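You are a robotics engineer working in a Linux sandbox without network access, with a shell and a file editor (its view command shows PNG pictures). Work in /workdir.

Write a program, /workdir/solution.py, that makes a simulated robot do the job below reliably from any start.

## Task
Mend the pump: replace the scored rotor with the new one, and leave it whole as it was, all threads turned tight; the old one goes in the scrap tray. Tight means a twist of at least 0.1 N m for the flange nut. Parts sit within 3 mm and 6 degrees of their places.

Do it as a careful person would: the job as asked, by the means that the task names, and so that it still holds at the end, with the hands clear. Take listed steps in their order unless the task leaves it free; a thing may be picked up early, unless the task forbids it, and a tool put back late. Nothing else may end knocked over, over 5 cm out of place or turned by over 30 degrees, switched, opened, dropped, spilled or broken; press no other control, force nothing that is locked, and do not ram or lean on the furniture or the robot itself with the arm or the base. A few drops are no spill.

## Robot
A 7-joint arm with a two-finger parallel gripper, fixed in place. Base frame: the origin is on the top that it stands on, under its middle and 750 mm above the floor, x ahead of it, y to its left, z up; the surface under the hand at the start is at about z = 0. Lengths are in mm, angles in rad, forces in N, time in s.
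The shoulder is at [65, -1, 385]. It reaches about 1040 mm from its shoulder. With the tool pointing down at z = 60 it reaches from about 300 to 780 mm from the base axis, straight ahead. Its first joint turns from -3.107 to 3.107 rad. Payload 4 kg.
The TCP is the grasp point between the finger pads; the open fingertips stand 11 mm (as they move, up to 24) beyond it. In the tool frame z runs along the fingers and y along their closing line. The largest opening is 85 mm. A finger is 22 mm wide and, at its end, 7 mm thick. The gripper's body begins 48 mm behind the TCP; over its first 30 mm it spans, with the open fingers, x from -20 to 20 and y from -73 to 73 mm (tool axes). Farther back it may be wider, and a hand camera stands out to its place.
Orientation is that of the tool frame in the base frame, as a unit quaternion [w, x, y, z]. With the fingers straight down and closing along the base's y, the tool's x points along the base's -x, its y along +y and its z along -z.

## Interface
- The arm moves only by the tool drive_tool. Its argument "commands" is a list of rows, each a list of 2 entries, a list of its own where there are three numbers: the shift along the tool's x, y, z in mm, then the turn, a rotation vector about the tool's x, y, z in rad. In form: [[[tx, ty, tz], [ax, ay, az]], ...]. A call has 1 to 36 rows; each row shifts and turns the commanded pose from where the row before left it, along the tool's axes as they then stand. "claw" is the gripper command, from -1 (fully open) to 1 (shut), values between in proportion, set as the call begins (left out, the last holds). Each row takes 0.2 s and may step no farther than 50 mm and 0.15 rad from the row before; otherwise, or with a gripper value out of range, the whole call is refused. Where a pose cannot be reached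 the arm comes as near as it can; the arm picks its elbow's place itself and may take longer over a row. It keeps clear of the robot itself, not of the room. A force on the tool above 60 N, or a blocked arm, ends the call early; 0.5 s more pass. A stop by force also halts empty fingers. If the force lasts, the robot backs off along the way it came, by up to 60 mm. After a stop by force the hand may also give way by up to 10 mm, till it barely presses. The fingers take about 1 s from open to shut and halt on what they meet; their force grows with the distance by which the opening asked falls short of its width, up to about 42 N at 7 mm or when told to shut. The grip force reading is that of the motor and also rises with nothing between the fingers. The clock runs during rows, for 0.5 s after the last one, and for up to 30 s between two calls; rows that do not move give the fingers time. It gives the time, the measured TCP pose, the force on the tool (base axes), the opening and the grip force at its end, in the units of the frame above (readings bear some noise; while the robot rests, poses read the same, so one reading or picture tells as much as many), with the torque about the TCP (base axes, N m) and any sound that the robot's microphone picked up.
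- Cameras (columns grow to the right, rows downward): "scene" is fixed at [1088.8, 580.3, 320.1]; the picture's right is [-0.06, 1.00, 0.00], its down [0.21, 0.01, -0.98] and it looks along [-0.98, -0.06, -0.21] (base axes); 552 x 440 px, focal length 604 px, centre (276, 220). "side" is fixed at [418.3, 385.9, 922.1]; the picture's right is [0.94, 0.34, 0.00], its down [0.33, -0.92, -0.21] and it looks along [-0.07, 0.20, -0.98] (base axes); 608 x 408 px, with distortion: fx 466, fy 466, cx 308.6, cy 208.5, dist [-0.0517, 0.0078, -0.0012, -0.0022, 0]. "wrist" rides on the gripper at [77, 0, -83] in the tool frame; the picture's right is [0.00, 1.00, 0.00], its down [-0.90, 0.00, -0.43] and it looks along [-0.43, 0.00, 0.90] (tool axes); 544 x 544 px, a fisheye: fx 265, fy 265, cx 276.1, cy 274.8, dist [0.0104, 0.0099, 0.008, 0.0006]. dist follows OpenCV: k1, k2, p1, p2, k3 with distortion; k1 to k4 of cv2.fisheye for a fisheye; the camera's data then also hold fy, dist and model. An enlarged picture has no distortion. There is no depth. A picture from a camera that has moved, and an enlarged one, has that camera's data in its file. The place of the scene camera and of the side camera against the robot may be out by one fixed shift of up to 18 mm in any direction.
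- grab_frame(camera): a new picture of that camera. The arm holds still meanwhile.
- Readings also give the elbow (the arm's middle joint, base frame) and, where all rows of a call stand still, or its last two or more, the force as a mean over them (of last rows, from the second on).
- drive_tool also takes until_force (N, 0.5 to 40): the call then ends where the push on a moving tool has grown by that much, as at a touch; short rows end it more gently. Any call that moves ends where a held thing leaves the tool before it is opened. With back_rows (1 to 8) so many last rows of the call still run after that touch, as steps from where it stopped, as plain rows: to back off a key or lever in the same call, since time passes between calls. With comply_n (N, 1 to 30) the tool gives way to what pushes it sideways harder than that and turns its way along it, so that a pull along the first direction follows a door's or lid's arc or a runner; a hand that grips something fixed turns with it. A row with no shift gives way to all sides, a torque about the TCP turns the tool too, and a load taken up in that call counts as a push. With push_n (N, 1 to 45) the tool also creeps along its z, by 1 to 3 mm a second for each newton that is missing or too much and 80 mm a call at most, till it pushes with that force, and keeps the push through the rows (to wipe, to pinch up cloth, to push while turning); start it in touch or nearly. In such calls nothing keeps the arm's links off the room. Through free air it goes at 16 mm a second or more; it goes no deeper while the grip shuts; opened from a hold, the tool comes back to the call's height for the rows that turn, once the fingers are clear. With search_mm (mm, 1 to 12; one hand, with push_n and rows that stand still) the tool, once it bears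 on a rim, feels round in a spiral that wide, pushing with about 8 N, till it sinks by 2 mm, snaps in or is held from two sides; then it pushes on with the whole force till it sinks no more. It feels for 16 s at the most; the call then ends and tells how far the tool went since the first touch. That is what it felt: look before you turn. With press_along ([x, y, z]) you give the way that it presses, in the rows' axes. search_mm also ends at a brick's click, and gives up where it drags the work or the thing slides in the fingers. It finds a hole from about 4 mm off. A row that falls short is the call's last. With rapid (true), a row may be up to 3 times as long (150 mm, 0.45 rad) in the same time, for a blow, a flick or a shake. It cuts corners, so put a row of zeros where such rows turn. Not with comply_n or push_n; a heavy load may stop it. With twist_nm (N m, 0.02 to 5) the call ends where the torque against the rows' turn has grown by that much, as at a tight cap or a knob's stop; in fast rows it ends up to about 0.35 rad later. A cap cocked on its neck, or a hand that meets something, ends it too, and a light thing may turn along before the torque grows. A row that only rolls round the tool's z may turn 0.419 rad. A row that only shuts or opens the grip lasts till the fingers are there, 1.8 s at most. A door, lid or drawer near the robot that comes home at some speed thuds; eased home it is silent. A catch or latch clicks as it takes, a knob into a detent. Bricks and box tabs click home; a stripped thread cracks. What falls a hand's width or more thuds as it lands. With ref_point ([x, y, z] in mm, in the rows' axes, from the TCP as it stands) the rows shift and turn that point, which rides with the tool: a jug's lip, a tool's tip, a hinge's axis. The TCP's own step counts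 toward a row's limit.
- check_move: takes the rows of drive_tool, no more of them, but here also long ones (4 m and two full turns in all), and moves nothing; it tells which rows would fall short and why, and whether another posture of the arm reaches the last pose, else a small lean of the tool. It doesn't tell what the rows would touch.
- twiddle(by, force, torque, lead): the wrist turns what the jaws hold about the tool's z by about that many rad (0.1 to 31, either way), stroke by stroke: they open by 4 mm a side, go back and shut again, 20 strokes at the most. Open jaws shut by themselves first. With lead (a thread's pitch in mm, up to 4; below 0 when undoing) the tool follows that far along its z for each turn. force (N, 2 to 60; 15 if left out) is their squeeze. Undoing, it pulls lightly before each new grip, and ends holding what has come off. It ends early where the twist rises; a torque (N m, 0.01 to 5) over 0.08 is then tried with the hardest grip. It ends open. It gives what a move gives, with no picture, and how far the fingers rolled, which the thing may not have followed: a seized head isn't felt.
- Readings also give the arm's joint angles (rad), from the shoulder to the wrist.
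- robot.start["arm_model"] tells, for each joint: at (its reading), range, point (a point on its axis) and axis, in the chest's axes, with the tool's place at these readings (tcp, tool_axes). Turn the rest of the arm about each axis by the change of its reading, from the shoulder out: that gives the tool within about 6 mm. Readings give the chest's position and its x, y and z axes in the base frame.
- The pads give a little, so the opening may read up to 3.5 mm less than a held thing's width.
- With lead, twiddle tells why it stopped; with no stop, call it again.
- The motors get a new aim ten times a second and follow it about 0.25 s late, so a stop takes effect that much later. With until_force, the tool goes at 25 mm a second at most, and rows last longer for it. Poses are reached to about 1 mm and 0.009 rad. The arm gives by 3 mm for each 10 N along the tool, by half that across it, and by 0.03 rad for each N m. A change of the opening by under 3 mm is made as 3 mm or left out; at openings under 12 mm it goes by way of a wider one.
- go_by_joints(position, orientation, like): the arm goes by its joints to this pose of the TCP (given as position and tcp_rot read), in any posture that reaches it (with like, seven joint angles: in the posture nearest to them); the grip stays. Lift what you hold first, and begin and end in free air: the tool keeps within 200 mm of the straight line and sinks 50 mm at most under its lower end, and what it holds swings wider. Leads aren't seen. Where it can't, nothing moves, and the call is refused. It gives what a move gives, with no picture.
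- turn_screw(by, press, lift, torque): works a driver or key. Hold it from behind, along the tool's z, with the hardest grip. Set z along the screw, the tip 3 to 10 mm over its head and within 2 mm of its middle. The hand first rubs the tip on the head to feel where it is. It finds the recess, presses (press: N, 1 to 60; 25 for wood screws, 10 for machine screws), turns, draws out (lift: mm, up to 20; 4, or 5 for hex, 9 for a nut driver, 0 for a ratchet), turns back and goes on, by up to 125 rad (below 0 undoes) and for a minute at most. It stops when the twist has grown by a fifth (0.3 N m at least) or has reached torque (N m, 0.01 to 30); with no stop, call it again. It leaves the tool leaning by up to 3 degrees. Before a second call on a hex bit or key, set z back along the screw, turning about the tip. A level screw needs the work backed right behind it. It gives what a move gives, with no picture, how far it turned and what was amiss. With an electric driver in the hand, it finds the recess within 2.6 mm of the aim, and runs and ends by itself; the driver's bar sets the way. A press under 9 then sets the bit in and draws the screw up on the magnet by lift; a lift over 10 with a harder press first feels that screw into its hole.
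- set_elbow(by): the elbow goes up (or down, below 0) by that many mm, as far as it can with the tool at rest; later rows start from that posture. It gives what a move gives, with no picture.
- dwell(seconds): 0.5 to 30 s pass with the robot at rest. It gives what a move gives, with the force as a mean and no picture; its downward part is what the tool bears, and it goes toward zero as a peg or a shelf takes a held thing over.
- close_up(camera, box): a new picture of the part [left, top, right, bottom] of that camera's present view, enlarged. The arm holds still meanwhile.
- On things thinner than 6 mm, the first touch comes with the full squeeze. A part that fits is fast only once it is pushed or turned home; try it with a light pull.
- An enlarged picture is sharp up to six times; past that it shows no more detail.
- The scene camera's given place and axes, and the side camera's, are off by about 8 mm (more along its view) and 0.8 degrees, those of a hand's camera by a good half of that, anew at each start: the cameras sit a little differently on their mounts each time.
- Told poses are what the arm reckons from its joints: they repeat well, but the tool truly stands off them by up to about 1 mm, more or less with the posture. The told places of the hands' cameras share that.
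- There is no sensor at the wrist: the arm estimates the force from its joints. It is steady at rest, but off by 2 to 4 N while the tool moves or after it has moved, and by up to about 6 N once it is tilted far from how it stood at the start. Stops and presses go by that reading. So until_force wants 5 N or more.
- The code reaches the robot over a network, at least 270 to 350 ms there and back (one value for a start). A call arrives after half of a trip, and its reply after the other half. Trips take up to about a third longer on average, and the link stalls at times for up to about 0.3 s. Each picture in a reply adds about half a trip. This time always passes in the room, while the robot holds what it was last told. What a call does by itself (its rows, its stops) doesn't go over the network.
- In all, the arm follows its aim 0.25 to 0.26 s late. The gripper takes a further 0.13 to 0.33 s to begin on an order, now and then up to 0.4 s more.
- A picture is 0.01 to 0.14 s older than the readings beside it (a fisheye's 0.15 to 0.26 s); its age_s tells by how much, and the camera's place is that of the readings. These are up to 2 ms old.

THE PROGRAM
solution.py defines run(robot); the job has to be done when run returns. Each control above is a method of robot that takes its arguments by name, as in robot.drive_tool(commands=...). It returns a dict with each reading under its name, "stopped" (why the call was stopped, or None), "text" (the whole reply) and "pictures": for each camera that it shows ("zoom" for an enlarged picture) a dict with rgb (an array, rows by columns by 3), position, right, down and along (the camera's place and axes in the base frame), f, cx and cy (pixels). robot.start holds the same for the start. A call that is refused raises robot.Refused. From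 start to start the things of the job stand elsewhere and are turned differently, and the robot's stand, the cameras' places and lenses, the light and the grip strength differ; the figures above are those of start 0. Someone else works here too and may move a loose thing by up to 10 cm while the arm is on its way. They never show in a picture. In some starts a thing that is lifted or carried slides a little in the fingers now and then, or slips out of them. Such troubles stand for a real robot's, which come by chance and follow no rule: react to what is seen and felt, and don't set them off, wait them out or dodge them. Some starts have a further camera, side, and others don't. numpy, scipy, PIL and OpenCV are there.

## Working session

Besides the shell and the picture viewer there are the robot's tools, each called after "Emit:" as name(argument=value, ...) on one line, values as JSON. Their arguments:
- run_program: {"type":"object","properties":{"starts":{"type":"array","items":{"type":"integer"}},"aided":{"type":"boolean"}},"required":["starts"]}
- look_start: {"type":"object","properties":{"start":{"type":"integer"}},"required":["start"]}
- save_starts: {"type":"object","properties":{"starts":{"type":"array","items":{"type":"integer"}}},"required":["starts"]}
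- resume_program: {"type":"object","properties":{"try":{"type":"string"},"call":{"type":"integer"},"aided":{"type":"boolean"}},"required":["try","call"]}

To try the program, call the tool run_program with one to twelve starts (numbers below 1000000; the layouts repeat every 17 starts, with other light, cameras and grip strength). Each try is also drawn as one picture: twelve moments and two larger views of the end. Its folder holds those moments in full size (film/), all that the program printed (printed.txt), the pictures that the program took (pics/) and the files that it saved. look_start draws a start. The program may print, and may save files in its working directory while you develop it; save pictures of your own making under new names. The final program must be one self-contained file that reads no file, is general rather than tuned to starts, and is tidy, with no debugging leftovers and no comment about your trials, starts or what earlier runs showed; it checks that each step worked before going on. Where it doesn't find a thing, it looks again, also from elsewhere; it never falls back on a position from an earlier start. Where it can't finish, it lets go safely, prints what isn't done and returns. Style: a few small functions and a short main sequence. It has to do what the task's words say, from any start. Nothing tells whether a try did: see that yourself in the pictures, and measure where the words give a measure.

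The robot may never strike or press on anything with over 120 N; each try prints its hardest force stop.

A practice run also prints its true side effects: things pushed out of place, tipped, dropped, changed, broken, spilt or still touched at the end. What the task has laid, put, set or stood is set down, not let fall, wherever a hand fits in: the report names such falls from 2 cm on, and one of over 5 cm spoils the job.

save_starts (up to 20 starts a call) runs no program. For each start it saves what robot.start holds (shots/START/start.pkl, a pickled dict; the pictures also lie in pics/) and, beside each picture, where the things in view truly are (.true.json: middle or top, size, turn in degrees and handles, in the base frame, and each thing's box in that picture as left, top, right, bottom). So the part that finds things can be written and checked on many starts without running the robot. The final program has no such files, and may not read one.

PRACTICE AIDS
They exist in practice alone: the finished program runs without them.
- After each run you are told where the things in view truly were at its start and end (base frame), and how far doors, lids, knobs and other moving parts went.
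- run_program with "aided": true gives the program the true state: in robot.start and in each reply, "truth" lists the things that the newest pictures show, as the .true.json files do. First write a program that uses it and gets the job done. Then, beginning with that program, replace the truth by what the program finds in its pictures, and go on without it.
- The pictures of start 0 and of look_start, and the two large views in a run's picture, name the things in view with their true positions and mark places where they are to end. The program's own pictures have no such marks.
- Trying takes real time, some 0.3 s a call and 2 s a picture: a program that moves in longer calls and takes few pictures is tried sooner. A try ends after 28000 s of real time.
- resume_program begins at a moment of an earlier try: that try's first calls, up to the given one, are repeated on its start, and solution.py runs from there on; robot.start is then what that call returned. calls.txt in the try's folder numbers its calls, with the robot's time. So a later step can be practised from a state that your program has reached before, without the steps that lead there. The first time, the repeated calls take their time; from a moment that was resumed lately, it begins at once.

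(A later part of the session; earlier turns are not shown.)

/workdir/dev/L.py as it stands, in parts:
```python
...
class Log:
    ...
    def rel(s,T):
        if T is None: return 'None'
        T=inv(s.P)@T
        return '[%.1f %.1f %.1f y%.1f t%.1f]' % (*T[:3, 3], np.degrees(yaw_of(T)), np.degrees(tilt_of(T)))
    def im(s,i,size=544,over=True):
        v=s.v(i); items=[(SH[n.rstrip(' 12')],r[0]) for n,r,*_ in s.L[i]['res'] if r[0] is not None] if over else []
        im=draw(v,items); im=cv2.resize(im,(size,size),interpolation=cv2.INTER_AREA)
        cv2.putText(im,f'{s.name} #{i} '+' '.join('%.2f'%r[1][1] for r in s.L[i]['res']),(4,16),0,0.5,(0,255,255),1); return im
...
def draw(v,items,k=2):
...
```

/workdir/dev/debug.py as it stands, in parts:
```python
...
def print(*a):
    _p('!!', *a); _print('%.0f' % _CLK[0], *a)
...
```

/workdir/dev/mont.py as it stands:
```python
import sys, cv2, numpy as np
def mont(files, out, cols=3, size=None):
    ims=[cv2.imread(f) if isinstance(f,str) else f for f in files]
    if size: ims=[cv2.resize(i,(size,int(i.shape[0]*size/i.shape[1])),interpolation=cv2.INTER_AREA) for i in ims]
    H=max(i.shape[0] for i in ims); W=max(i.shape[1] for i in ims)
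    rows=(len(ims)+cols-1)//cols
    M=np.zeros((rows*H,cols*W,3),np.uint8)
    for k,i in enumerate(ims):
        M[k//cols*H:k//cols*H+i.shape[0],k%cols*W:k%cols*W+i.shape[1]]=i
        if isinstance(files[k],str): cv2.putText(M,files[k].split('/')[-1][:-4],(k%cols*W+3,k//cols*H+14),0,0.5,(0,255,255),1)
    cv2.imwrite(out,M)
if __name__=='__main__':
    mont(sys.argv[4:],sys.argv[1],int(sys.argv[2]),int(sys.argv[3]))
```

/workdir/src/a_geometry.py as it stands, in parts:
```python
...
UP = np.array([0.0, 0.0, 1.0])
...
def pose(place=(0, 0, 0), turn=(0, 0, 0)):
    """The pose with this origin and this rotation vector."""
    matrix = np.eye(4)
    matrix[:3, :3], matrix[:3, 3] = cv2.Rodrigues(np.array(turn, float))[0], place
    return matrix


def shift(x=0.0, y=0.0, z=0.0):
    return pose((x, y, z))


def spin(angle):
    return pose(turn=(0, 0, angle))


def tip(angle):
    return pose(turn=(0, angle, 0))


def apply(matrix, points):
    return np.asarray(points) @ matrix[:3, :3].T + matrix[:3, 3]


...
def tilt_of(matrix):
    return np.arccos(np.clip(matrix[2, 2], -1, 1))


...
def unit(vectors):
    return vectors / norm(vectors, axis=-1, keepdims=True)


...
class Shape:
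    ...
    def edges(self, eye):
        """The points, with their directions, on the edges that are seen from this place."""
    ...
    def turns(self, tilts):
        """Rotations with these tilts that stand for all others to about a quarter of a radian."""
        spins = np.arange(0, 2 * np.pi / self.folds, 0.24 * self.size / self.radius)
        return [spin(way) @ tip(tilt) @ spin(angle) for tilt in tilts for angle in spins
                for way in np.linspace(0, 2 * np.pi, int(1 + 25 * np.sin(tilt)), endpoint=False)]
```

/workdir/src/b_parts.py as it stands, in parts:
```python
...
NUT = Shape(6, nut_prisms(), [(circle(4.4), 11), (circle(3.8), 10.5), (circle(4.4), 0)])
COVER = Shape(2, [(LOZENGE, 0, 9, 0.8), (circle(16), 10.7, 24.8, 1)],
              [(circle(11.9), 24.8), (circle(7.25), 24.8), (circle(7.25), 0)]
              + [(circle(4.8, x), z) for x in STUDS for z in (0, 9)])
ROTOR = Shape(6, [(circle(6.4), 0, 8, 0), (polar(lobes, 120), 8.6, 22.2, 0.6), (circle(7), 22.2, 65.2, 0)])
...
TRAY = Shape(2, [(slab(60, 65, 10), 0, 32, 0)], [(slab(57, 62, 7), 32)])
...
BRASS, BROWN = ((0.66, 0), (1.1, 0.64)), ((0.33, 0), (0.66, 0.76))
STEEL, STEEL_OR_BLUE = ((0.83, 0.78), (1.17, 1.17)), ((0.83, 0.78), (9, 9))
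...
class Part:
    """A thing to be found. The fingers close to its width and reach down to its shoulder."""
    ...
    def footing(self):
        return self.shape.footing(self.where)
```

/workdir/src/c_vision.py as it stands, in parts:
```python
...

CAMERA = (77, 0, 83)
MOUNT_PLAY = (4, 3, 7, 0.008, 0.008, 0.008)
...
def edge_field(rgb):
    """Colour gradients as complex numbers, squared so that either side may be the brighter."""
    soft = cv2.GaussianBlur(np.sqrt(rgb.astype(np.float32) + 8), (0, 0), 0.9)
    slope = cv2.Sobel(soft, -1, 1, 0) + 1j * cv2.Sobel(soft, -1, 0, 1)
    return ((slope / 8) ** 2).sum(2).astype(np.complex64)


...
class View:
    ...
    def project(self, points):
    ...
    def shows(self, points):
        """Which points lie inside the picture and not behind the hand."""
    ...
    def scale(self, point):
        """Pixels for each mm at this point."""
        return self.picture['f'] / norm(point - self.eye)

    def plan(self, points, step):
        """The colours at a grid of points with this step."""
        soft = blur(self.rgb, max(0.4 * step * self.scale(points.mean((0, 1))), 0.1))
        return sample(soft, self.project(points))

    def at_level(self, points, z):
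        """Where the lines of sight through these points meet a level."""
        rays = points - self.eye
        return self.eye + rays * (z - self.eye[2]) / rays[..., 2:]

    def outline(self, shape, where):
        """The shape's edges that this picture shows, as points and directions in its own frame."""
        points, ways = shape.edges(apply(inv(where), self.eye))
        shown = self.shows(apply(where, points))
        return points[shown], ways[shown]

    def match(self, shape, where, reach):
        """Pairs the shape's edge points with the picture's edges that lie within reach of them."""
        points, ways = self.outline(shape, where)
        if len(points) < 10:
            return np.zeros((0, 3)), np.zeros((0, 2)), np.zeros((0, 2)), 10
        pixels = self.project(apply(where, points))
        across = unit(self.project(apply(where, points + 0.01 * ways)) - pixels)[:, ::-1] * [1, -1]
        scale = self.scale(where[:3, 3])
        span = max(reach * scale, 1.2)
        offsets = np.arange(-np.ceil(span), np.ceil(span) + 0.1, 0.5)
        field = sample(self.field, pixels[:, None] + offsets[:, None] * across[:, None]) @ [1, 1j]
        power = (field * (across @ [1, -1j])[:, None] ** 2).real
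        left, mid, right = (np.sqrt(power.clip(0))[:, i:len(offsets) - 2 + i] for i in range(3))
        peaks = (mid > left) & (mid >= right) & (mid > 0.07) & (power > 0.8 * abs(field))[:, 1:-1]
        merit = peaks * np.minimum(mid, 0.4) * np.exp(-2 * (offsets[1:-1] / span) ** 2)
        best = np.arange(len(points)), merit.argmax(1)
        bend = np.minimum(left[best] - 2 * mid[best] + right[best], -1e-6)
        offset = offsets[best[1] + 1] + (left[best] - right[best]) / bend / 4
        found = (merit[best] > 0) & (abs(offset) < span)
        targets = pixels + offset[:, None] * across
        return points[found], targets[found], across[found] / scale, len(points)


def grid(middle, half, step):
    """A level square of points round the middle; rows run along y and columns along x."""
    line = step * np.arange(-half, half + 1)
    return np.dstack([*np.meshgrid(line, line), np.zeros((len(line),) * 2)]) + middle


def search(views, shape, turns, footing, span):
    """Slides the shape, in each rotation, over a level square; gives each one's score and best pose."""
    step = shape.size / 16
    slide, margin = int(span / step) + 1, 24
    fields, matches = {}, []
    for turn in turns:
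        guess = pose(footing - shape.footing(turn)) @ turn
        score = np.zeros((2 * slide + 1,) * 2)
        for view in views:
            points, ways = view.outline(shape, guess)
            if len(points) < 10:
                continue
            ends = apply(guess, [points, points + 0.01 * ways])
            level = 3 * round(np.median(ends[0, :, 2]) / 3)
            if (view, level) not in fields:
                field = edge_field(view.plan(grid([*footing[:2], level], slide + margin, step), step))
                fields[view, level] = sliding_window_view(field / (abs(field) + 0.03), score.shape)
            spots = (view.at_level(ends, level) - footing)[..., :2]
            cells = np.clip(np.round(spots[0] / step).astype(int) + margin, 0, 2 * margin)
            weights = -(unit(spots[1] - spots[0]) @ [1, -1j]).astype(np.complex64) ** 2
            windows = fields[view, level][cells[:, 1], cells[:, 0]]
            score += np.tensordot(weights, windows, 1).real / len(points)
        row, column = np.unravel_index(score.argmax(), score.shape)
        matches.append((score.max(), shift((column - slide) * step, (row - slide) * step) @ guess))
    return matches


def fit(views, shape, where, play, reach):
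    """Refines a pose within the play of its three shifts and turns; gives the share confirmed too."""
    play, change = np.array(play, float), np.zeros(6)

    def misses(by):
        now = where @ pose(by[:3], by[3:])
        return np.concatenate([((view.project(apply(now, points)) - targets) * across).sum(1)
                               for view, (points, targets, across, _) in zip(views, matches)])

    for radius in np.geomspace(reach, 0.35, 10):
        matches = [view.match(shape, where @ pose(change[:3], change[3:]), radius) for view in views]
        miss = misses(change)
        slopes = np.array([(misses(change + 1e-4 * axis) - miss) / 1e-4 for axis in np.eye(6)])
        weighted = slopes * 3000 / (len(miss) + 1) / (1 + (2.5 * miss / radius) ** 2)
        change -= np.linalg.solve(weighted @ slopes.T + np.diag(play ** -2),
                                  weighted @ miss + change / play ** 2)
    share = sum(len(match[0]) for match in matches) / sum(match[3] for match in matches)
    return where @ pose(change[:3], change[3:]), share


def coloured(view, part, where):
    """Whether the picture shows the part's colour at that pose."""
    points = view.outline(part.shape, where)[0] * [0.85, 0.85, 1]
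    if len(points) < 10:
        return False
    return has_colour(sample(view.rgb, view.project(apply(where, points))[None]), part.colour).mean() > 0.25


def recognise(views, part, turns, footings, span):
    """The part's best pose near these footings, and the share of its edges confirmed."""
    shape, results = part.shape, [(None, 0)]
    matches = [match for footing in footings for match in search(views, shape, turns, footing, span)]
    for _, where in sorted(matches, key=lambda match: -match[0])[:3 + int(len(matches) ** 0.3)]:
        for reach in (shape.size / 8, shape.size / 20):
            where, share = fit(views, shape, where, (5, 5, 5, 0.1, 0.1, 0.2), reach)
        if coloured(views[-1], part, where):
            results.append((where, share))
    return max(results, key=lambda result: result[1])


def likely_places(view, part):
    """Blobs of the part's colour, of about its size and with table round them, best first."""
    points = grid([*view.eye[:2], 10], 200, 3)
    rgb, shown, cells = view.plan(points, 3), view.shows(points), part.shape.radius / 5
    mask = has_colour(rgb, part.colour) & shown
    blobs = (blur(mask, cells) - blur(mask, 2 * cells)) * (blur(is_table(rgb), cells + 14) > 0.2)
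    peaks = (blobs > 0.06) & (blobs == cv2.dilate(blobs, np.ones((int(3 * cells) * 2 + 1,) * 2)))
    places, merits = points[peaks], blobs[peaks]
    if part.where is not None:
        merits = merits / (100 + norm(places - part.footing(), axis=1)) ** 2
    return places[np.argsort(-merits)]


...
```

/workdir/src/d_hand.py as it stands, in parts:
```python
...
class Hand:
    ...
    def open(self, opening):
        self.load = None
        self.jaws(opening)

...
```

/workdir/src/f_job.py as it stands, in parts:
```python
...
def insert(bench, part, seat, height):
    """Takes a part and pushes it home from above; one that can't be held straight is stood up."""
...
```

View /workdir/pics/m.png

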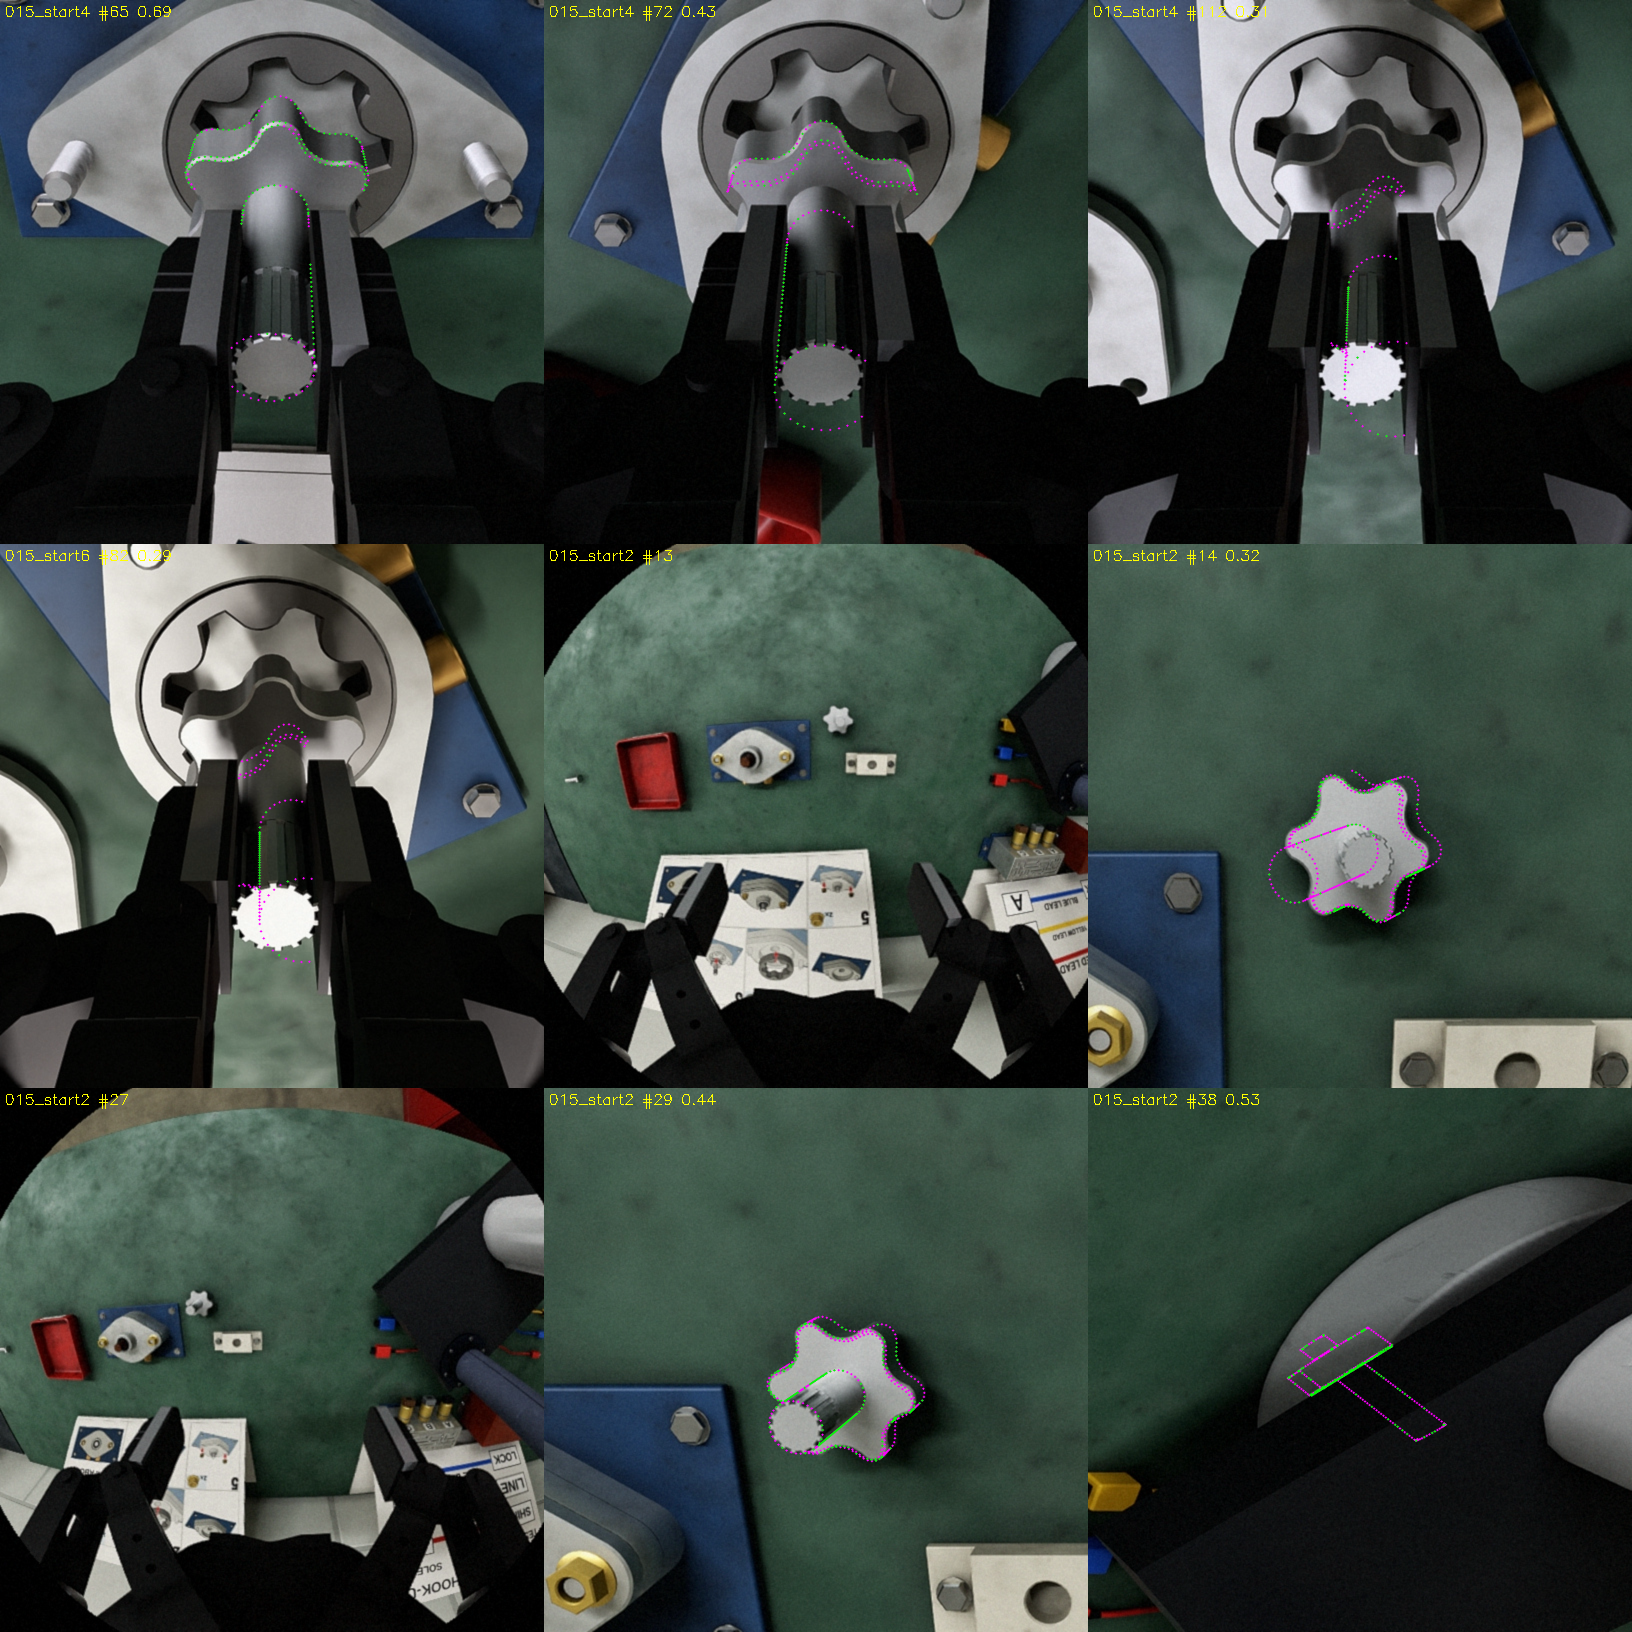

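```bash
cd /workdir; cat > dev/u1.py <<'E'
import sys,time; sys.path.insert(0,'dev')
from L import *
a=Log('015_start4'); b=Log('015_start6'); c=Log('015_start2')
part=Part('r',ROTOR,STEEL)
for lg,i,yaw in((a,72,150),(a,112,-150),(b,82,-150),(a,65,90)):
    v=lg.v(i); g=shift(z=-57)@spin(np.radians(yaw)); T=v.tool@g
    t=time.time(); W,s=fit([v],ROTOR,T,(5,5,5,.1,.1,.2),ROTOR.size/8); W,s=fit([v],ROTOR,W,(5,5,5,.1,.1,.2),ROTOR.size/20)
    print(i,lg.rel(T),lg.rel(W),s,time.time()-t, v.scale(T[:3,3]))
    W,s=fit([v],ROTOR,T,(5,5,5,.1,.1,.2),ROTOR.size/20); print('   ',lg.rel(W),s)
    turns=[v.tool@tip(x)@g for x in(-.3,-.15,0,.15,.3)]
    for z in(-4,0,4):
        for sc,M in search([v],ROTOR,turns,ROTOR.footing(T)+z*UP,8): print('      ',z,'%.3f'%sc,lg.rel(M))
T=c.P@shift(-124.5,-49,0)@spin(np.radians(-155))
for i in (14,22,29,36):
    v=c.v(i)
    W,s=fit([v],ROTOR,T,(5,5,5,.1,.1,.2),ROTOR.size/20); print(i,c.rel(W),s,v.scale(T[:3,3]),c.L[i]['res'][0][3:])
    fo,span=c.L[i]['res'][0][3:]
    ms=[m for f in fo for m in search([v],ROTOR,ROTOR.turns([0,.55,1.83]),f,span)]
    ms.sort(key=lambda m:-m[0])
    for k,(sc,M) in enumerate(ms):
        if k<4 or tilt_of(M)<.01: print('     ',k,'%.3f'%sc,c.rel(M))
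E
python3 dev/u1.py
```

```text
72 [-0.4 -0.2 40.8 y-0.3 t0.2] [-0.1 -0.1 41.5 y-0.4 t0.6] 0.7395348837209302 0.03718733787536621 4.08713799359289
    [-0.1 0.1 41.5 y-0.2 t0.6] 0.6865671641791045
       -4 0.243 [-22.6 -4.9 38.7 y0.8 t17.0]
       -4 0.203 [-2.9 -0.9 37.7 y-0.0 t8.4]
       -4 0.283 [8.2 5.0 36.8 y-0.3 t0.2]
       -4 0.212 [12.4 7.4 37.8 y0.0 t8.8]
       -4 0.213 [9.7 2.9 38.7 y0.9 t17.3]
       0 0.197 [-17.4 -10.1 42.7 y0.8 t17.0]
       0 0.201 [2.3 0.8 41.7 y-0.0 t8.4]
       0 0.299 [6.5 3.3 40.8 y-0.3 t0.2]
       0 0.283 [12.4 7.4 41.8 y0.0 t8.8]
       0 0.245 [7.9 4.6 42.7 y0.9 t17.3]
       4 0.187 [-8.8 -8.4 46.7 y0.8 t17.0]
       4 0.245 [-15.0 -6.0 45.7 y-0.0 t8.4]
       4 0.274 [4.8 1.5 44.8 y-0.3 t0.2]
       4 0.388 [7.3 5.7 45.8 y0.0 t8.8]
       4 0.274 [13.1 13.2 46.7 y0.9 t17.3]
112 [-0.0 -0.8 40.4 y0.2 t0.3] [-0.8 -0.1 40.7 y0.2 t0.4] 0.7703349282296651 0.03689122200012207 4.078180584089085
    [-1.0 0.0 40.9 y0.2 t0.2] 0.7655502392344498
       -4 0.398 [-15.3 7.5 38.3 y-0.9 t17.3]
       -4 0.316 [-11.1 5.1 37.3 y-0.1 t8.7]
       -4 0.225 [-13.8 -0.7 36.4 y0.2 t0.3]
       -4 0.237 [-9.6 -3.2 37.3 y-0.0 t8.5]
       -4 0.165 [8.3 -19.3 38.2 y-0.9 t17.0]
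       0 0.380 [-17.0 9.2 42.3 y-0.9 t17.3]
       0 0.423 [-12.9 6.9 41.3 y-0.1 t8.7]
       0 0.253 [-8.6 4.4 40.4 y0.2 t0.3]
       0 0.233 [16.3 -4.9 41.3 y-0.0 t8.5]
       0 0.279 [20.4 -7.3 42.2 y-0.9 t17.0]
       4 0.304 [-17.0 9.2 46.3 y-0.9 t17.3]
       4 0.289 [-12.9 6.9 45.3 y-0.1 t8.7]
       4 0.312 [-8.6 4.4 44.4 y0.2 t0.3]
       4 0.288 [16.3 -4.9 45.3 y-0.0 t8.5]
       4 0.411 [20.4 -7.3 46.2 y-0.9 t17.0]
82 [0.2 -0.6 41.3 y0.1 t0.3] [0.2 -1.0 41.0 y-0.3 t1.0] 0.7871287128712872 0.038134098052978516 4.162936262287893
    [0.1 -0.9 41.0 y-0.3 t0.9] 0.7960199004975125
       -4 0.361 [-15.1 7.7 39.1 y-1.1 t17.1]
       -4 0.322 [-11.0 5.3 38.2 y-0.2 t8.5]
       -4 0.180 [-6.7 2.8 37.3 y0.1 t0.3]
       -4 0.259 [-9.4 -3.0 38.2 y-0.2 t8.7]
       -4 0.297 [22.3 -5.5 39.2 y-1.1 t17.3]
       0 0.295 [-15.1 7.7 43.1 y-1.1 t17.1]
       0 0.347 [-12.7 7.0 42.2 y-0.2 t8.5]
       0 0.231 [-3.3 2.8 41.3 y0.1 t0.3]
       0 0.291 [16.5 -4.8 42.2 y-0.2 t8.7]
       0 0.411 [20.6 -7.2 43.2 y-1.1 t17.3]
       4 0.225 [-16.8 9.4 47.1 y-1.1 t17.1]
       4 0.366 [-12.7 7.0 46.2 y-0.2 t8.5]
       4 0.290 [-8.5 4.6 45.3 y0.1 t0.3]
       4 0.289 [14.8 -3.1 46.2 y-0.2 t8.7]
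       4 0.459 [15.4 -12.4 47.2 y-1.1 t17.3]
65 [0.5 0.6 40.9 y-0.1 t0.0] [0.5 0.6 39.9 y-1.9 t0.5] 0.7463414634146341 0.03792977333068848 4.078180584089085
    [0.7 0.2 40.1 y-2.3 t0.5] 0.7307692307692307
       -4 0.339 [2.2 -14.2 38.8 y-0.1 t17.2]
       -4 0.421 [2.2 -9.4 37.9 y-0.1 t8.6]
       -4 0.403 [2.2 2.4 36.9 y-0.1 t0.0]
       -4 0.363 [2.2 7.2 37.9 y-0.1 t8.6]
       -4 0.360 [2.2 8.5 38.8 y-0.1 t17.2]
       0 0.328 [2.2 -17.6 42.8 y-0.1 t17.2]
       0 0.420 [2.2 -12.9 41.9 y-0.1 t8.6]
       0 0.363 [0.5 0.6 40.9 y-0.1 t0.0]
       0 0.371 [2.2 3.8 41.9 y-0.1 t8.6]
       0 0.279 [2.2 8.5 42.8 y-0.1 t17.2]
       4 0.343 [3.9 -15.9 46.8 y-0.1 t17.2]
       4 0.356 [0.5 -14.6 45.9 y-0.1 t8.6]
       4 0.390 [2.2 -11.5 44.9 y-0.1 t0.0]
       4 0.369 [4.0 2.0 45.9 y-0.1 t8.6]
       4 0.279 [2.2 5.1 46.8 y-0.1 t17.2]
14 [-125.8 -49.6 0.2 y-155.3 t1.5] 0.625 2.977943317056851 ([array([274.  , 413.22,   0.  ]), array([276.96, 413.22,  36.  ])], np.float64(29.539463273078923))
      0 0.527 [-116.4 -45.4 3.3 y-102.6 t31.5]
      1 0.502 [-121.7 -41.3 39.3 y-96.4 t31.5]
      2 0.499 [-120.1 -41.7 3.9 y-100.5 t31.5]
      3 0.498 [-123.8 -39.2 3.3 y-96.4 t31.5]
      21 0.357 [-117.0 -51.0 0.0 y4.9 t0.0]
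      22 0.356 [-116.7 -54.8 36.0 y4.9 t0.0]
      24 0.343 [-118.4 -56.5 36.0 y-45.0 t0.0]
      28 0.327 [-125.7 -49.3 0.0 y-45.0 t0.0]
      41 0.291 [-118.4 -63.4 36.0 y-20.1 t0.0]
      57 0.272 [-130.9 -51.0 0.0 y-20.1 t0.0]
22 [-125.4 -50.2 1.8 y-155.2 t0.5] 0.7481662591687042 3.1869893440857657 ([array([275.36, 411.53,   0.  ]), array([292.29, 409.11,  36.  ])], np.float64(29.539463273078923))
      0 0.509 [-126.5 -61.2 39.3 y26.0 t31.5]
      1 0.507 [-135.1 -45.8 3.3 y26.0 t31.5]
      2 0.469 [-113.7 -55.1 39.3 y-96.4 t31.5]
      3 0.465 [-124.0 -41.4 3.3 y-96.4 t31.5]
      6 0.409 [-112.2 -65.1 36.0 y-45.0 t0.0]
      8 0.391 [-122.4 -48.0 0.0 y-45.0 t0.0]
      49 0.316 [-115.6 -72.0 36.0 y-20.1 t0.0]
      62 0.297 [-108.7 -65.1 36.0 y4.9 t0.0]
      67 0.293 [-125.9 -54.9 0.0 y-20.1 t0.0]
      91 0.267 [-119.0 -51.4 0.0 y4.9 t0.0]
29 [-127.2 -50.1 1.8 y-155.2 t1.2] 0.6151960784313726 3.0269693423152497 ([array([272.61, 410.08,   0.  ]), array([269.92, 397.17,  36.  ])], np.float64(29.539463273078923))
      0 0.475 [-114.4 -44.9 3.3 y-102.6 t31.5]
      1 0.454 [-125.4 -47.1 0.0 y-45.0 t0.0]
      2 0.443 [-130.8 -50.2 39.9 y-100.5 t31.5]
      3 0.428 [-93.2 -47.1 62.2 y164.2 t104.9]
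      9 0.404 [-127.1 -45.3 0.0 y-20.1 t0.0]
      12 0.384 [-139.9 -54.3 36.0 y-20.1 t0.0]
      13 0.383 [-148.5 -56.0 36.0 y4.9 t0.0]
      15 0.375 [-150.3 -57.7 36.0 y-45.0 t0.0]
      21 0.363 [-141.0 -48.8 0.0 y4.9 t0.0]
36 [-125.8 -52.0 1.5 y-154.8 t1.1] 0.6363636363636364 2.833416655586907 ([array([275.56, 409.52,   0.  ]), array([299.24, 394.18,  36.  ])], np.float64(29.539463273078923))
      0 0.460 [-123.5 -41.2 3.3 y-96.4 t31.5]
      1 0.448 [-126.4 -78.9 39.3 y0.3 t31.5]
      2 0.439 [-125.9 -40.4 3.9 y-49.1 t31.5]
      3 0.432 [-122.0 -51.3 0.0 y-45.0 t0.0]
      14 0.374 [-114.4 -80.6 36.0 y-45.0 t0.0]
      33 0.314 [-114.4 -84.0 36.0 y4.9 t0.0]
      34 0.312 [-134.1 -63.3 0.0 y4.9 t0.0]
      45 0.298 [-119.6 -85.8 36.0 y-20.1 t0.0]
      85 0.267 [-130.6 -70.3 0.0 y-20.1 t0.0]
```

```bash
cd /workdir; awk '$1>40 && $1<170' runs/015_start6/trace.txt | cut -c1-160; python3 - <<'E'
import sys; sys.path.insert(0,'dev')
from L import *
b=Log('015_start6')
mont([b.im(i) for i in (12,14,16,25,26,27)],'pics/m.png',3)
E
```

```text
43   see pump [11] n 3 [0.2 -0.4 -2.3 y-0.2 t0.4] 0.75 0s call 24
43   mount [-5.549e+00  1.999e+00  1.719e+00 -2.000e-03  6.000e-03  6.000e-03] [325.3 537.7 0.0 y45.1 t0.0] 0.38
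43   mount [-5.209e+00  1.999e+00  1.557e+00 -2.000e-03  8.000e-03  6.000e-03] [325.3 537.7 0.0 y45.1 t0.0] 0.33
43   mount [-5.186e+00  1.995e+00  1.546e+00 -2.000e-03  8.000e-03  6.000e-03] [325.3 537.7 0.0 y45.1 t0.0] 0.33
48   see new rotor [13] n 240 [-240.3 -18.8 1.0 y-21.8 t0.3] 0.69 1s call 28
57   see new rotor [14, 15] n 3 None 0.00 0s call 33
62   see new rotor [16, 17] n 480 [-230.9 8.7 16.2 y-11.2 t96.9] 0.21 5s call 37
62   see new rotor [16, 17] n 3015 [-185.1 0.8 40.5 y-97.8 t114.7] 0.27 22s call 37
94   see new rotor [18] n 240 [-176.5 9.7 29.6 y-90.0 t100.7] 0.32 1s call 40
94   see new rotor [19] n 240 [-434.2 164.5 67.9 y-110.4 t106.4] 0.28 1s call 41
94   see new rotor [20] n 240 [-552.6 -221.1 15.3 y-55.3 t102.9] 0.38 1s call 42
94   see new rotor [21] n 240 [125.7 191.4 50.4 y-77.7 t112.3] 0.48 1s call 43
94   see new rotor [22] n 240 [199.1 158.6 38.6 y140.5 t103.4] 0.44 1s call 44
102   see new rotor [24] n 240 [-168.4 6.8 34.5 y0.3 t30.9] 0.24 1s call 47
102   see new rotor [25] n 240 [-315.0 67.4 3.8 y-19.1 t35.7] 0.70 1s call 48
112   see new rotor [26, 27] n 3 [-313.9 67.7 3.6 y35.4 t35.5] 0.79 1s call 53
118   see scrap tray [29] n 13 [196.0 20.1 3.1 y-1.1 t2.0] 0.67 0s call 57
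129   see scrap tray [30, 31] n 13 [198.5 19.7 2.5 y-1.3 t3.2] 0.51 1s call 63
139   see nut 1 [32, 33] n 4 [-50.2 0.2 44.4 y0.0 t0.3] 0.90 0s call 68
```

View /workdir/pics/m.png

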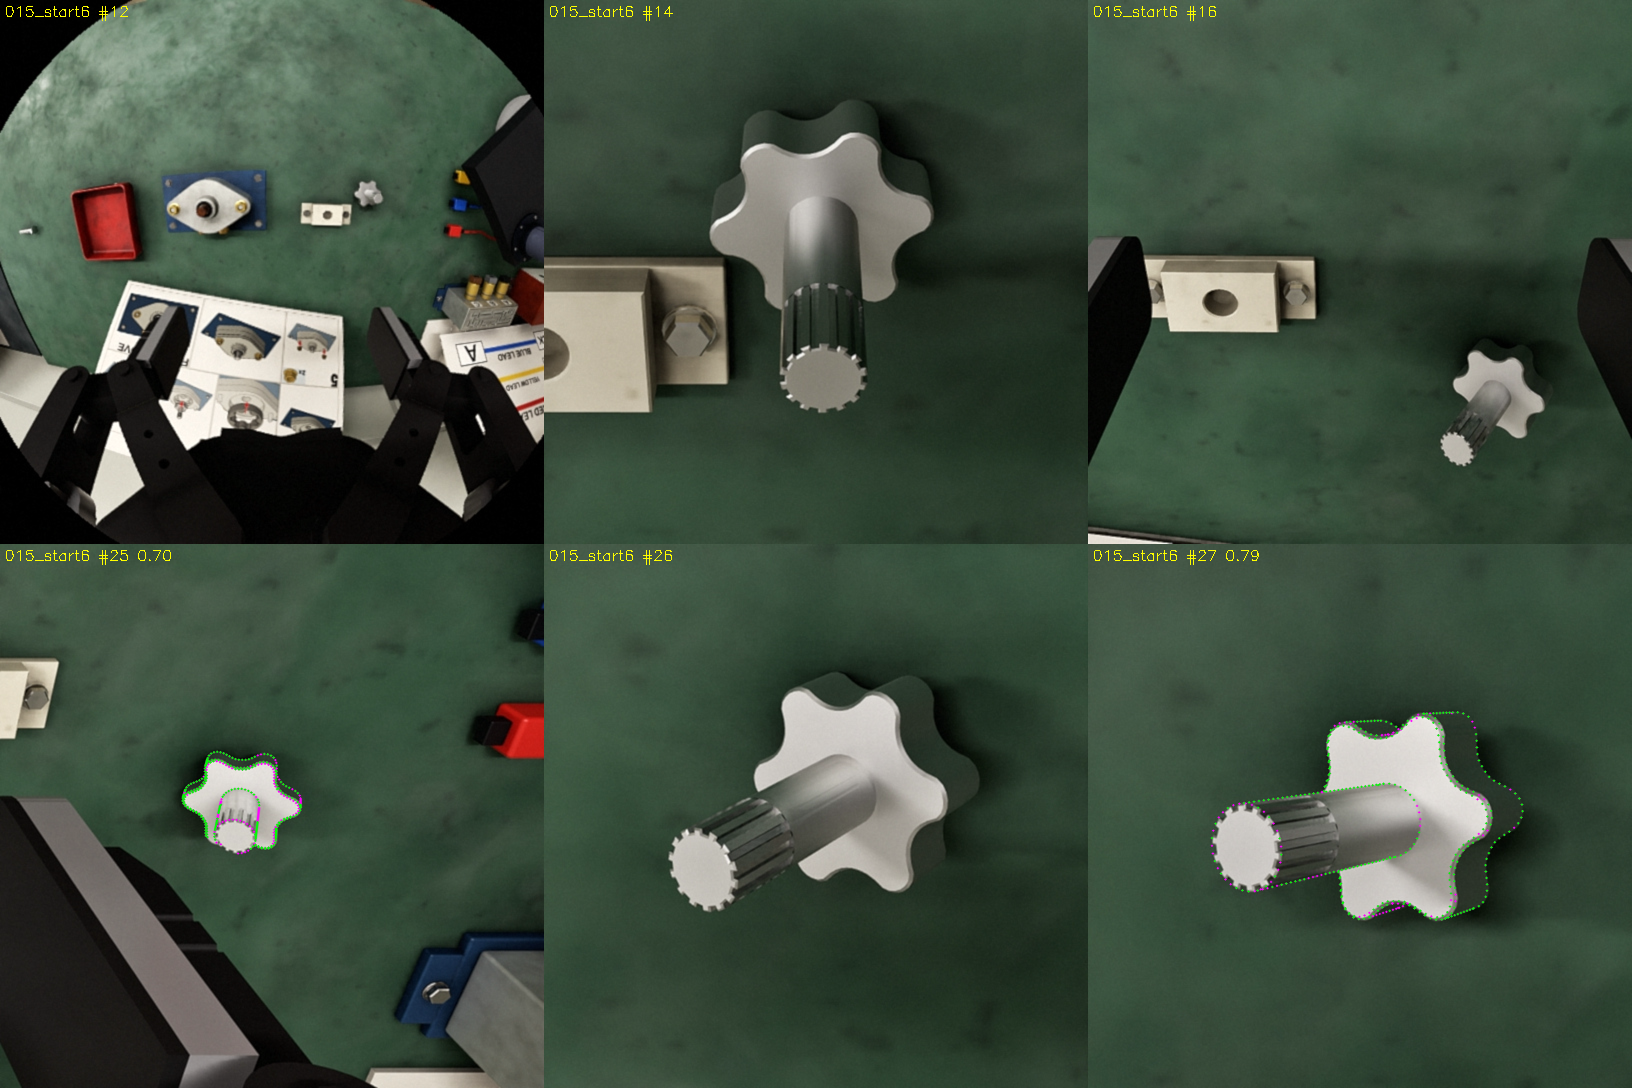

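```bash
cd /workdir; python3 - <<'E'
p='src/c_vision.py'; s=open(p).read()
a=s.index('    def outline(self'); b=s.index('    def match(self')
s=s[:a]+'''    def outline(self, shape, where):
        """The shape's edges that this picture shows, evenly spread, as points and directions."""
        points, ways = shape.edges(apply(inv(where), self.eye))
        placed = apply(where, points)
        shown = np.flatnonzero(self.shows(placed))
        cells = np.round(self.project(placed[shown]) / self.scale(where[:3, 3]) / shape.spacing)
        shown = shown[np.unique(cells @ [1, 1j], return_index=True)[1]]
        return points[shown], ways[shown]

'''+s[b:]
a=s.index('def search('); b=s.index('def fit(')
s=s[:a]+'''def search(views, shape, turns, footings, span):
    """Slides the shape, in each rotation, over level squares; gives the most promising poses."""
    step = shape.size / STEPS
    slide, margin = int(span / step) + 1, int(1.6 * STEPS)
    matches = []
    for footing in footings:
        fields = {}
        for turn in turns:
            guess = pose(footing - shape.footing(turn)) @ turn
            score = np.zeros((2 * slide + 1,) * 2)
            for view in views:
                points, ways = view.outline(shape, guess)
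                if len(points) < 10:
                    continue
                ends = apply(guess, [points, points + 0.01 * ways])
                level = 3 * round(np.median(ends[0, :, 2]) / 3)
                if (view, level) not in fields:
                    field = edge_field(view.plan(grid([*footing[:2], level], slide + margin, step), step))
                    fields[view, level] = sliding_window_view(field / (abs(field) + SAT), score.shape)
                spots = (view.at_level(ends, level) - footing)[..., :2]
                cells = np.clip(np.round(spots[0] / step).astype(int) + margin, 0, 2 * margin)
                weights = -(unit(spots[1] - spots[0]) @ [1, -1j]).astype(np.complex64) ** 2
                windows = fields[view, level][cells[:, 1], cells[:, 0]]
                score += np.tensordot(weights, windows, 1).real / len(points)
            row, column = np.unravel_index(score.argmax(), score.shape)
            matches.append((score.max(), shift((column - slide) * step, (row - slide) * step) @ guess))
    matches.sort(key=lambda match: -match[0])
    return [where for _, where in matches[:int(KEEP * len(matches) ** 0.5)]]


'''+s[b:]
a=s.index('def recognise('); b=s.index('def likely_places(')
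s=s[:a]+'''def recognise(views, part, guesses):
    """The part's best pose near any of these guesses, and the share of its edges confirmed."""
    shape, play = part.shape, (5, 5, 5, 0.1, 0.1, 0.2)
    fits = sorted((fit(views, shape, where, play, shape.size / 7) for where in guesses), key=lambda f: -f[1])
    fits = [fit(views, shape, where, play, shape.size / 20) for where, _ in fits[:5]]
    return max([(None, 0)] + [f for f in fits if coloured(views[-1], part, f[0])], key=lambda f: f[1])


'''+s[b:]
s=s.replace("CAMERA = (77","STEPS, SAT, KEEP = 16, 0.03, 3\nCAMERA = (77")
open(p,'w').write(s)
p='src/a_geometry.py'; s=open(p).read()
s=s.replace("0.24 * self.size / self.radius)","SPIN * self.size / self.radius)").replace("UP = np","SPIN = 0.24\nUP = np")
open(p,'w').write(s)
E
cat > dev/bench.py <<'E'
import sys,time,glob; sys.path.insert(0,'dev')
import L
from L import *
PARTS={'nut':Part('n',NUT,BRASS,13,3.8,[1.8,np.pi]),'cover':Part('c',COVER,STEEL,32,12,[2.65]),'new rotor':Part('r',ROTOR,STEEL,14,32.5,[.55,1.83]),'scored rotor':Part('o',ROTOR,BROWN,14,32.5,[.55,1.83])}
def cases(kind):
    out=[]
    for name in ['014_start14','015_start14','015_start2','015_start4','015_start6']:
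        lg=Log(name)
        for i,e in enumerate(lg.L):
            for n,(T,s),ids,fo,span in e['res']:
                n=n.rstrip(' 12')
                if n not in PARTS: continue
                if name=='015_start2' and i in(14,22,29,36): T,s=lg.P@shift(-124.5,-49,0)@spin(np.radians(-155)),1
                if name=='014_start14' and i==75: T,s=[r[1][0] for r in lg.L[81]['res']][0],1
                far=len(ids)==1 and e['tool'][2,3]>300
                if kind=='far' and far and s>0.6: out.append((lg,ids,n,T,fo,span))
                if kind=='false' and far and s<0.6: out.append((lg,ids,n,None,fo,span))
                if kind=='near' and len(ids)==2 and s>0.6: out.append((lg,ids,n,T,fo,span))
    return out
def run(kind,only=None,every=1,verbose=False):
    rng=np.random.default_rng(0); ok=[]; sh=[]; t=time.time()
    for lg,ids,n,T,fo,span in [c for c in cases(kind) if only is None or only in c[2]][::every]:
        part=PARTS[n]; views=[lg.v(i) for i in ids]; turns=part.shape.turns([0,*part.rests])
        if kind=='near':
            f=part.shape.footing(T); span=20; fo=[np.r_[f[:2]+rng.uniform(-15,15,2),f[2]+z] for z in(rng.uniform(-3,3),20)]
        W,s=recognise(views,part,search(views,part.shape,turns,fo,span))
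        good=T is not None and W is not None and norm(W[:3,3]-T[:3,3])<(3 if kind=='near' else 8) and W[:3,2]@T[:3,2]>0.98
        ok.append(good); sh.append(s)
        if verbose or (not good and T is not None): print('   ',lg.name,ids,n,lg.rel(T),lg.rel(W),'%.2f'%s)
    print(kind,only,sum(ok),'/',len(ok),np.sort(sh).round(2),'%.0fs'%(time.time()-t),flush=True)
if __name__=='__main__':
    for a in sys.argv[1:]:
        L.STEPS,L.SAT,L.KEEP,L.SPIN=eval(a); print('==',a)
        run('far'); run('near','rotor',3)
E
(OMP_NUM_THREADS=1 python3 dev/bench.py 16,.03,3,.24 16,.03,3,.13 16,.15,3,.13 > /tmp/b1.txt &  OMP_NUM_THREADS=1 python3 dev/bench.py 24,.03,3,.13 24,.15,3,.13 > /tmp/b2.txt; wait); cat /tmp/b1.txt /tmp/b2.txt
```

```text
== 16,.03,3,.24
far None 11 / 11 [0.6  0.64 0.65 0.68 0.7  0.7  0.72 0.74 0.75 0.77 0.79] 17s
    015_start4 [51, 52] scored rotor [-0.2 -0.4 13.8 y0.1 t0.3] [0.1 -3.4 16.2 y3.4 t0.5] 0.36
near rotor 19 / 20 [0.36 0.65 0.66 0.69 0.71 0.71 0.72 0.74 0.74 0.74 0.75 0.75 0.76 0.78 0.78 0.79 0.79 0.79 0.8  0.83] 57s
== 16,.03,3,.13
far None 11 / 11 [0.63 0.64 0.67 0.68 0.69 0.7  0.72 0.74 0.75 0.77 0.79] 22s
near rotor 20 / 20 [0.64 0.64 0.66 0.69 0.71 0.72 0.72 0.74 0.74 0.75 0.75 0.76 0.76 0.78 0.78 0.79 0.79 0.79 0.81 0.83] 79s
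== 16,.15,3,.13
far None 11 / 11 [0.63 0.64 0.67 0.68 0.69 0.7  0.72 0.74 0.75 0.77 0.79] 22s
near rotor 20 / 20 [0.64 0.64 0.66 0.69 0.71 0.72 0.72 0.74 0.74 0.75 0.75 0.76 0.76 0.78 0.78 0.79 0.79 0.79 0.81 0.83] 81s
== 24,.03,3,.13
far None 11 / 11 [0.64 0.64 0.65 0.68 0.69 0.7  0.73 0.74 0.74 0.77 0.79] 23s
near rotor 20 / 20 [0.64 0.64 0.65 0.69 0.72 0.72 0.72 0.74 0.74 0.75 0.76 0.76 0.76 0.78 0.78 0.79 0.79 0.79 0.81 0.83] 75s
== 24,.15,3,.13
far None 11 / 11 [0.62 0.64 0.65 0.68 0.69 0.7  0.73 0.74 0.74 0.77 0.79] 22s
near rotor 20 / 20 [0.64 0.64 0.65 0.69 0.72 0.72 0.72 0.74 0.74 0.76 0.76 0.76 0.77 0.78 0.78 0.79 0.79 0.79 0.81 0.83] 79s
```

```bash
cd /workdir; cat > dev/bench2.py <<'E'
from bench import *
def run2(kind,only=None,every=1):
    rng=np.random.default_rng(0); ranks=[]; cnt=[]; t=time.time()
    for lg,ids,n,T,fo,span in [c for c in cases(kind) if only is None or only in c[2]][::every]:
        part=PARTS[n]; views=[lg.v(i) for i in ids]; turns=part.shape.turns([0,*part.rests])
        if kind=='near':
            f=part.shape.footing(T); span=20; fo=[np.r_[f[:2]+rng.uniform(-15,15,2),f[2]+z] for z in(rng.uniform(-3,3),20)]
        G=search(views,part.shape,turns,fo,span)[:40]; good=[]
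        for g in G:
            W,s=fit(views,part.shape,g,(5,5,5,.1,.1,.2),part.shape.size/7)
            good.append(norm(W[:3,3]-T[:3,3])<(3 if kind=='near' else 8) and W[:3,2]@T[:3,2]>0.98 and s>.5)
        ranks.append(int(np.argmax(good)) if any(good) else 99); cnt.append(int(sum(good)))
    print(kind,only,'rank',sorted(ranks),'count',sorted(cnt),'%.0fs'%(time.time()-t),flush=True)
for a in sys.argv[1:]:
    L.STEPS,L.SAT,L.KEEP,L.SPIN=eval(a); print('==',a)
    run2('far'); run2('near','rotor',4); run2('near','nut',6); run2('near','cover',1)
E
(OMP_NUM_THREADS=1 python3 dev/bench2.py 16,.03,3,.13 16,.15,3,.13 > /tmp/b1.txt &  OMP_NUM_THREADS=1 python3 dev/bench2.py 24,.03,3,.13 24,.15,3,.13 > /tmp/b2.txt; wait); cat /tmp/b1.txt /tmp/b2.txt
```

```text
== 16,.03,3,.13
far None rank [0, 0, 0, 0, 0, 0, 0, 0, 1, 2, 2] count [2, 2, 3, 3, 3, 3, 3, 3, 4, 4, 6] 17s
near rotor rank [0, 0, 0, 0, 0, 0, 0, 0, 0, 0, 1, 1, 1, 2, 2] count [1, 1, 1, 2, 2, 2, 2, 2, 2, 2, 2, 2, 2, 3, 3] 50s
near nut rank [0, 0, 0, 0, 0, 0, 0, 0, 0] count [5, 5, 5, 5, 6, 6, 6, 6, 7] 24s
near cover rank [0, 0, 0, 0, 0, 0, 0, 0, 0, 0] count [3, 5, 5, 5, 6, 8, 8, 10, 10, 12] 32s
== 16,.15,3,.13
far None rank [0, 0, 0, 0, 0, 0, 0, 0, 0, 1, 2] count [2, 2, 3, 3, 3, 3, 3, 4, 4, 4, 6] 15s
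near rotor rank [0, 0, 0, 0, 0, 0, 0, 0, 0, 0, 1, 1, 1, 1, 2] count [1, 1, 2, 2, 2, 2, 2, 2, 2, 2, 2, 3, 3, 3, 3] 41s
near nut rank [0, 0, 0, 0, 0, 0, 0, 0, 0] count [5, 5, 5, 6, 6, 6, 6, 6, 7] 20s
near cover rank [0, 0, 0, 0, 0, 0, 0, 0, 0, 0] count [4, 5, 5, 6, 7, 8, 9, 10, 11, 12] 30s
== 24,.03,3,.13
far None rank [0, 0, 0, 0, 0, 0, 0, 0, 0, 0, 14] count [2, 2, 3, 3, 3, 3, 3, 3, 3, 4, 4] 17s
near rotor rank [0, 0, 0, 0, 0, 0, 0, 0, 0, 0, 0, 0, 0, 0, 0] count [1, 1, 2, 2, 2, 2, 2, 2, 2, 2, 2, 2, 3, 3, 3] 48s
near nut rank [0, 0, 0, 0, 0, 0, 0, 0, 0] count [5, 5, 5, 6, 6, 6, 6, 7, 7] 30s
near cover rank [0, 0, 0, 0, 0, 0, 0, 0, 0, 0] count [4, 5, 5, 6, 7, 7, 7, 8, 9, 11] 29s
== 24,.15,3,.13
far None rank [0, 0, 0, 0, 0, 0, 0, 0, 0, 0, 7] count [2, 3, 3, 3, 3, 3, 3, 3, 4, 4, 5] 17s
near rotor rank [0, 0, 0, 0, 0, 0, 0, 0, 0, 0, 0, 0, 0, 0, 0] count [1, 1, 2, 2, 2, 2, 2, 2, 2, 3, 3, 3, 3, 3, 3] 45s
near nut rank [0, 0, 0, 0, 0, 0, 0, 0, 0] count [5, 5, 6, 6, 6, 6, 6, 6, 7] 32s
near cover rank [0, 0, 0, 0, 0, 0, 0, 0, 0, 0] count [4, 5, 6, 6, 7, 8, 8, 9, 10, 12] 30s
```

```bash
cd /workdir; cat > dev/bench3.py <<'E'
from bench import *
L.STEPS,L.SAT,L.KEEP,L.SPIN=20,.1,2,.13
run('false',verbose=True)
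E
OMP_NUM_THREADS=1 python3 dev/bench3.py | awk '$NF>0.38 || NR>40'
```

```text
    014_start14 [68] new rotor None [-193.0 181.8 3.0 y152.6 t35.3] 0.67
    015_start2 [15] new rotor None [-218.3 20.8 41.2 y-14.4 t102.2] 0.39
    015_start2 [16] new rotor None [267.0 232.1 -1.5 y144.5 t108.6] 0.40
    015_start2 [25] new rotor None [440.0 -357.0 66.0 y80.6 t109.5] 0.42
    015_start2 [28] new rotor None [-175.9 6.4 63.5 y-106.7 t109.5] 0.39
    015_start2 [31] new rotor None [151.0 216.3 2.0 y-2.5 t50.2] 0.46
    015_start2 [38] new rotor None [-506.2 -141.3 -6.7 y134.6 t41.3] 0.42
    015_start6 [22] new rotor None [192.6 146.8 31.2 y127.7 t103.0] 0.40
false None 0 / 30 [0.   0.   0.   0.   0.   0.23 0.24 0.26 0.27 0.29 0.29 0.3  0.32 0.33 0.34 0.35 0.35 0.35 0.35 0.38 0.38 0.38 0.39 0.39 0.4  0.4  0.42 0.42 0.46 0.67] 45s
```

```bash
cd /workdir; python3 - <<'E'
import sys; sys.path.insert(0,'dev')
from L import *
b=Log('015_start6'); a=Log('015_start14')
T=b.L[31]['res'][0][1][0]; T2=a.L[19]['res'][0][1][0]
f=lambda lg,i,T: cv2.resize(draw(lg.v(i),[(TRAY,T)]),(544,544),interpolation=cv2.INTER_AREA)
mont([f(b,30,T),f(b,31,T),b.im(64),f(a,18,T2),f(a,19,T2),b.im(29)],'pics/m.png',3)
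E
```

```text
(no output)
```

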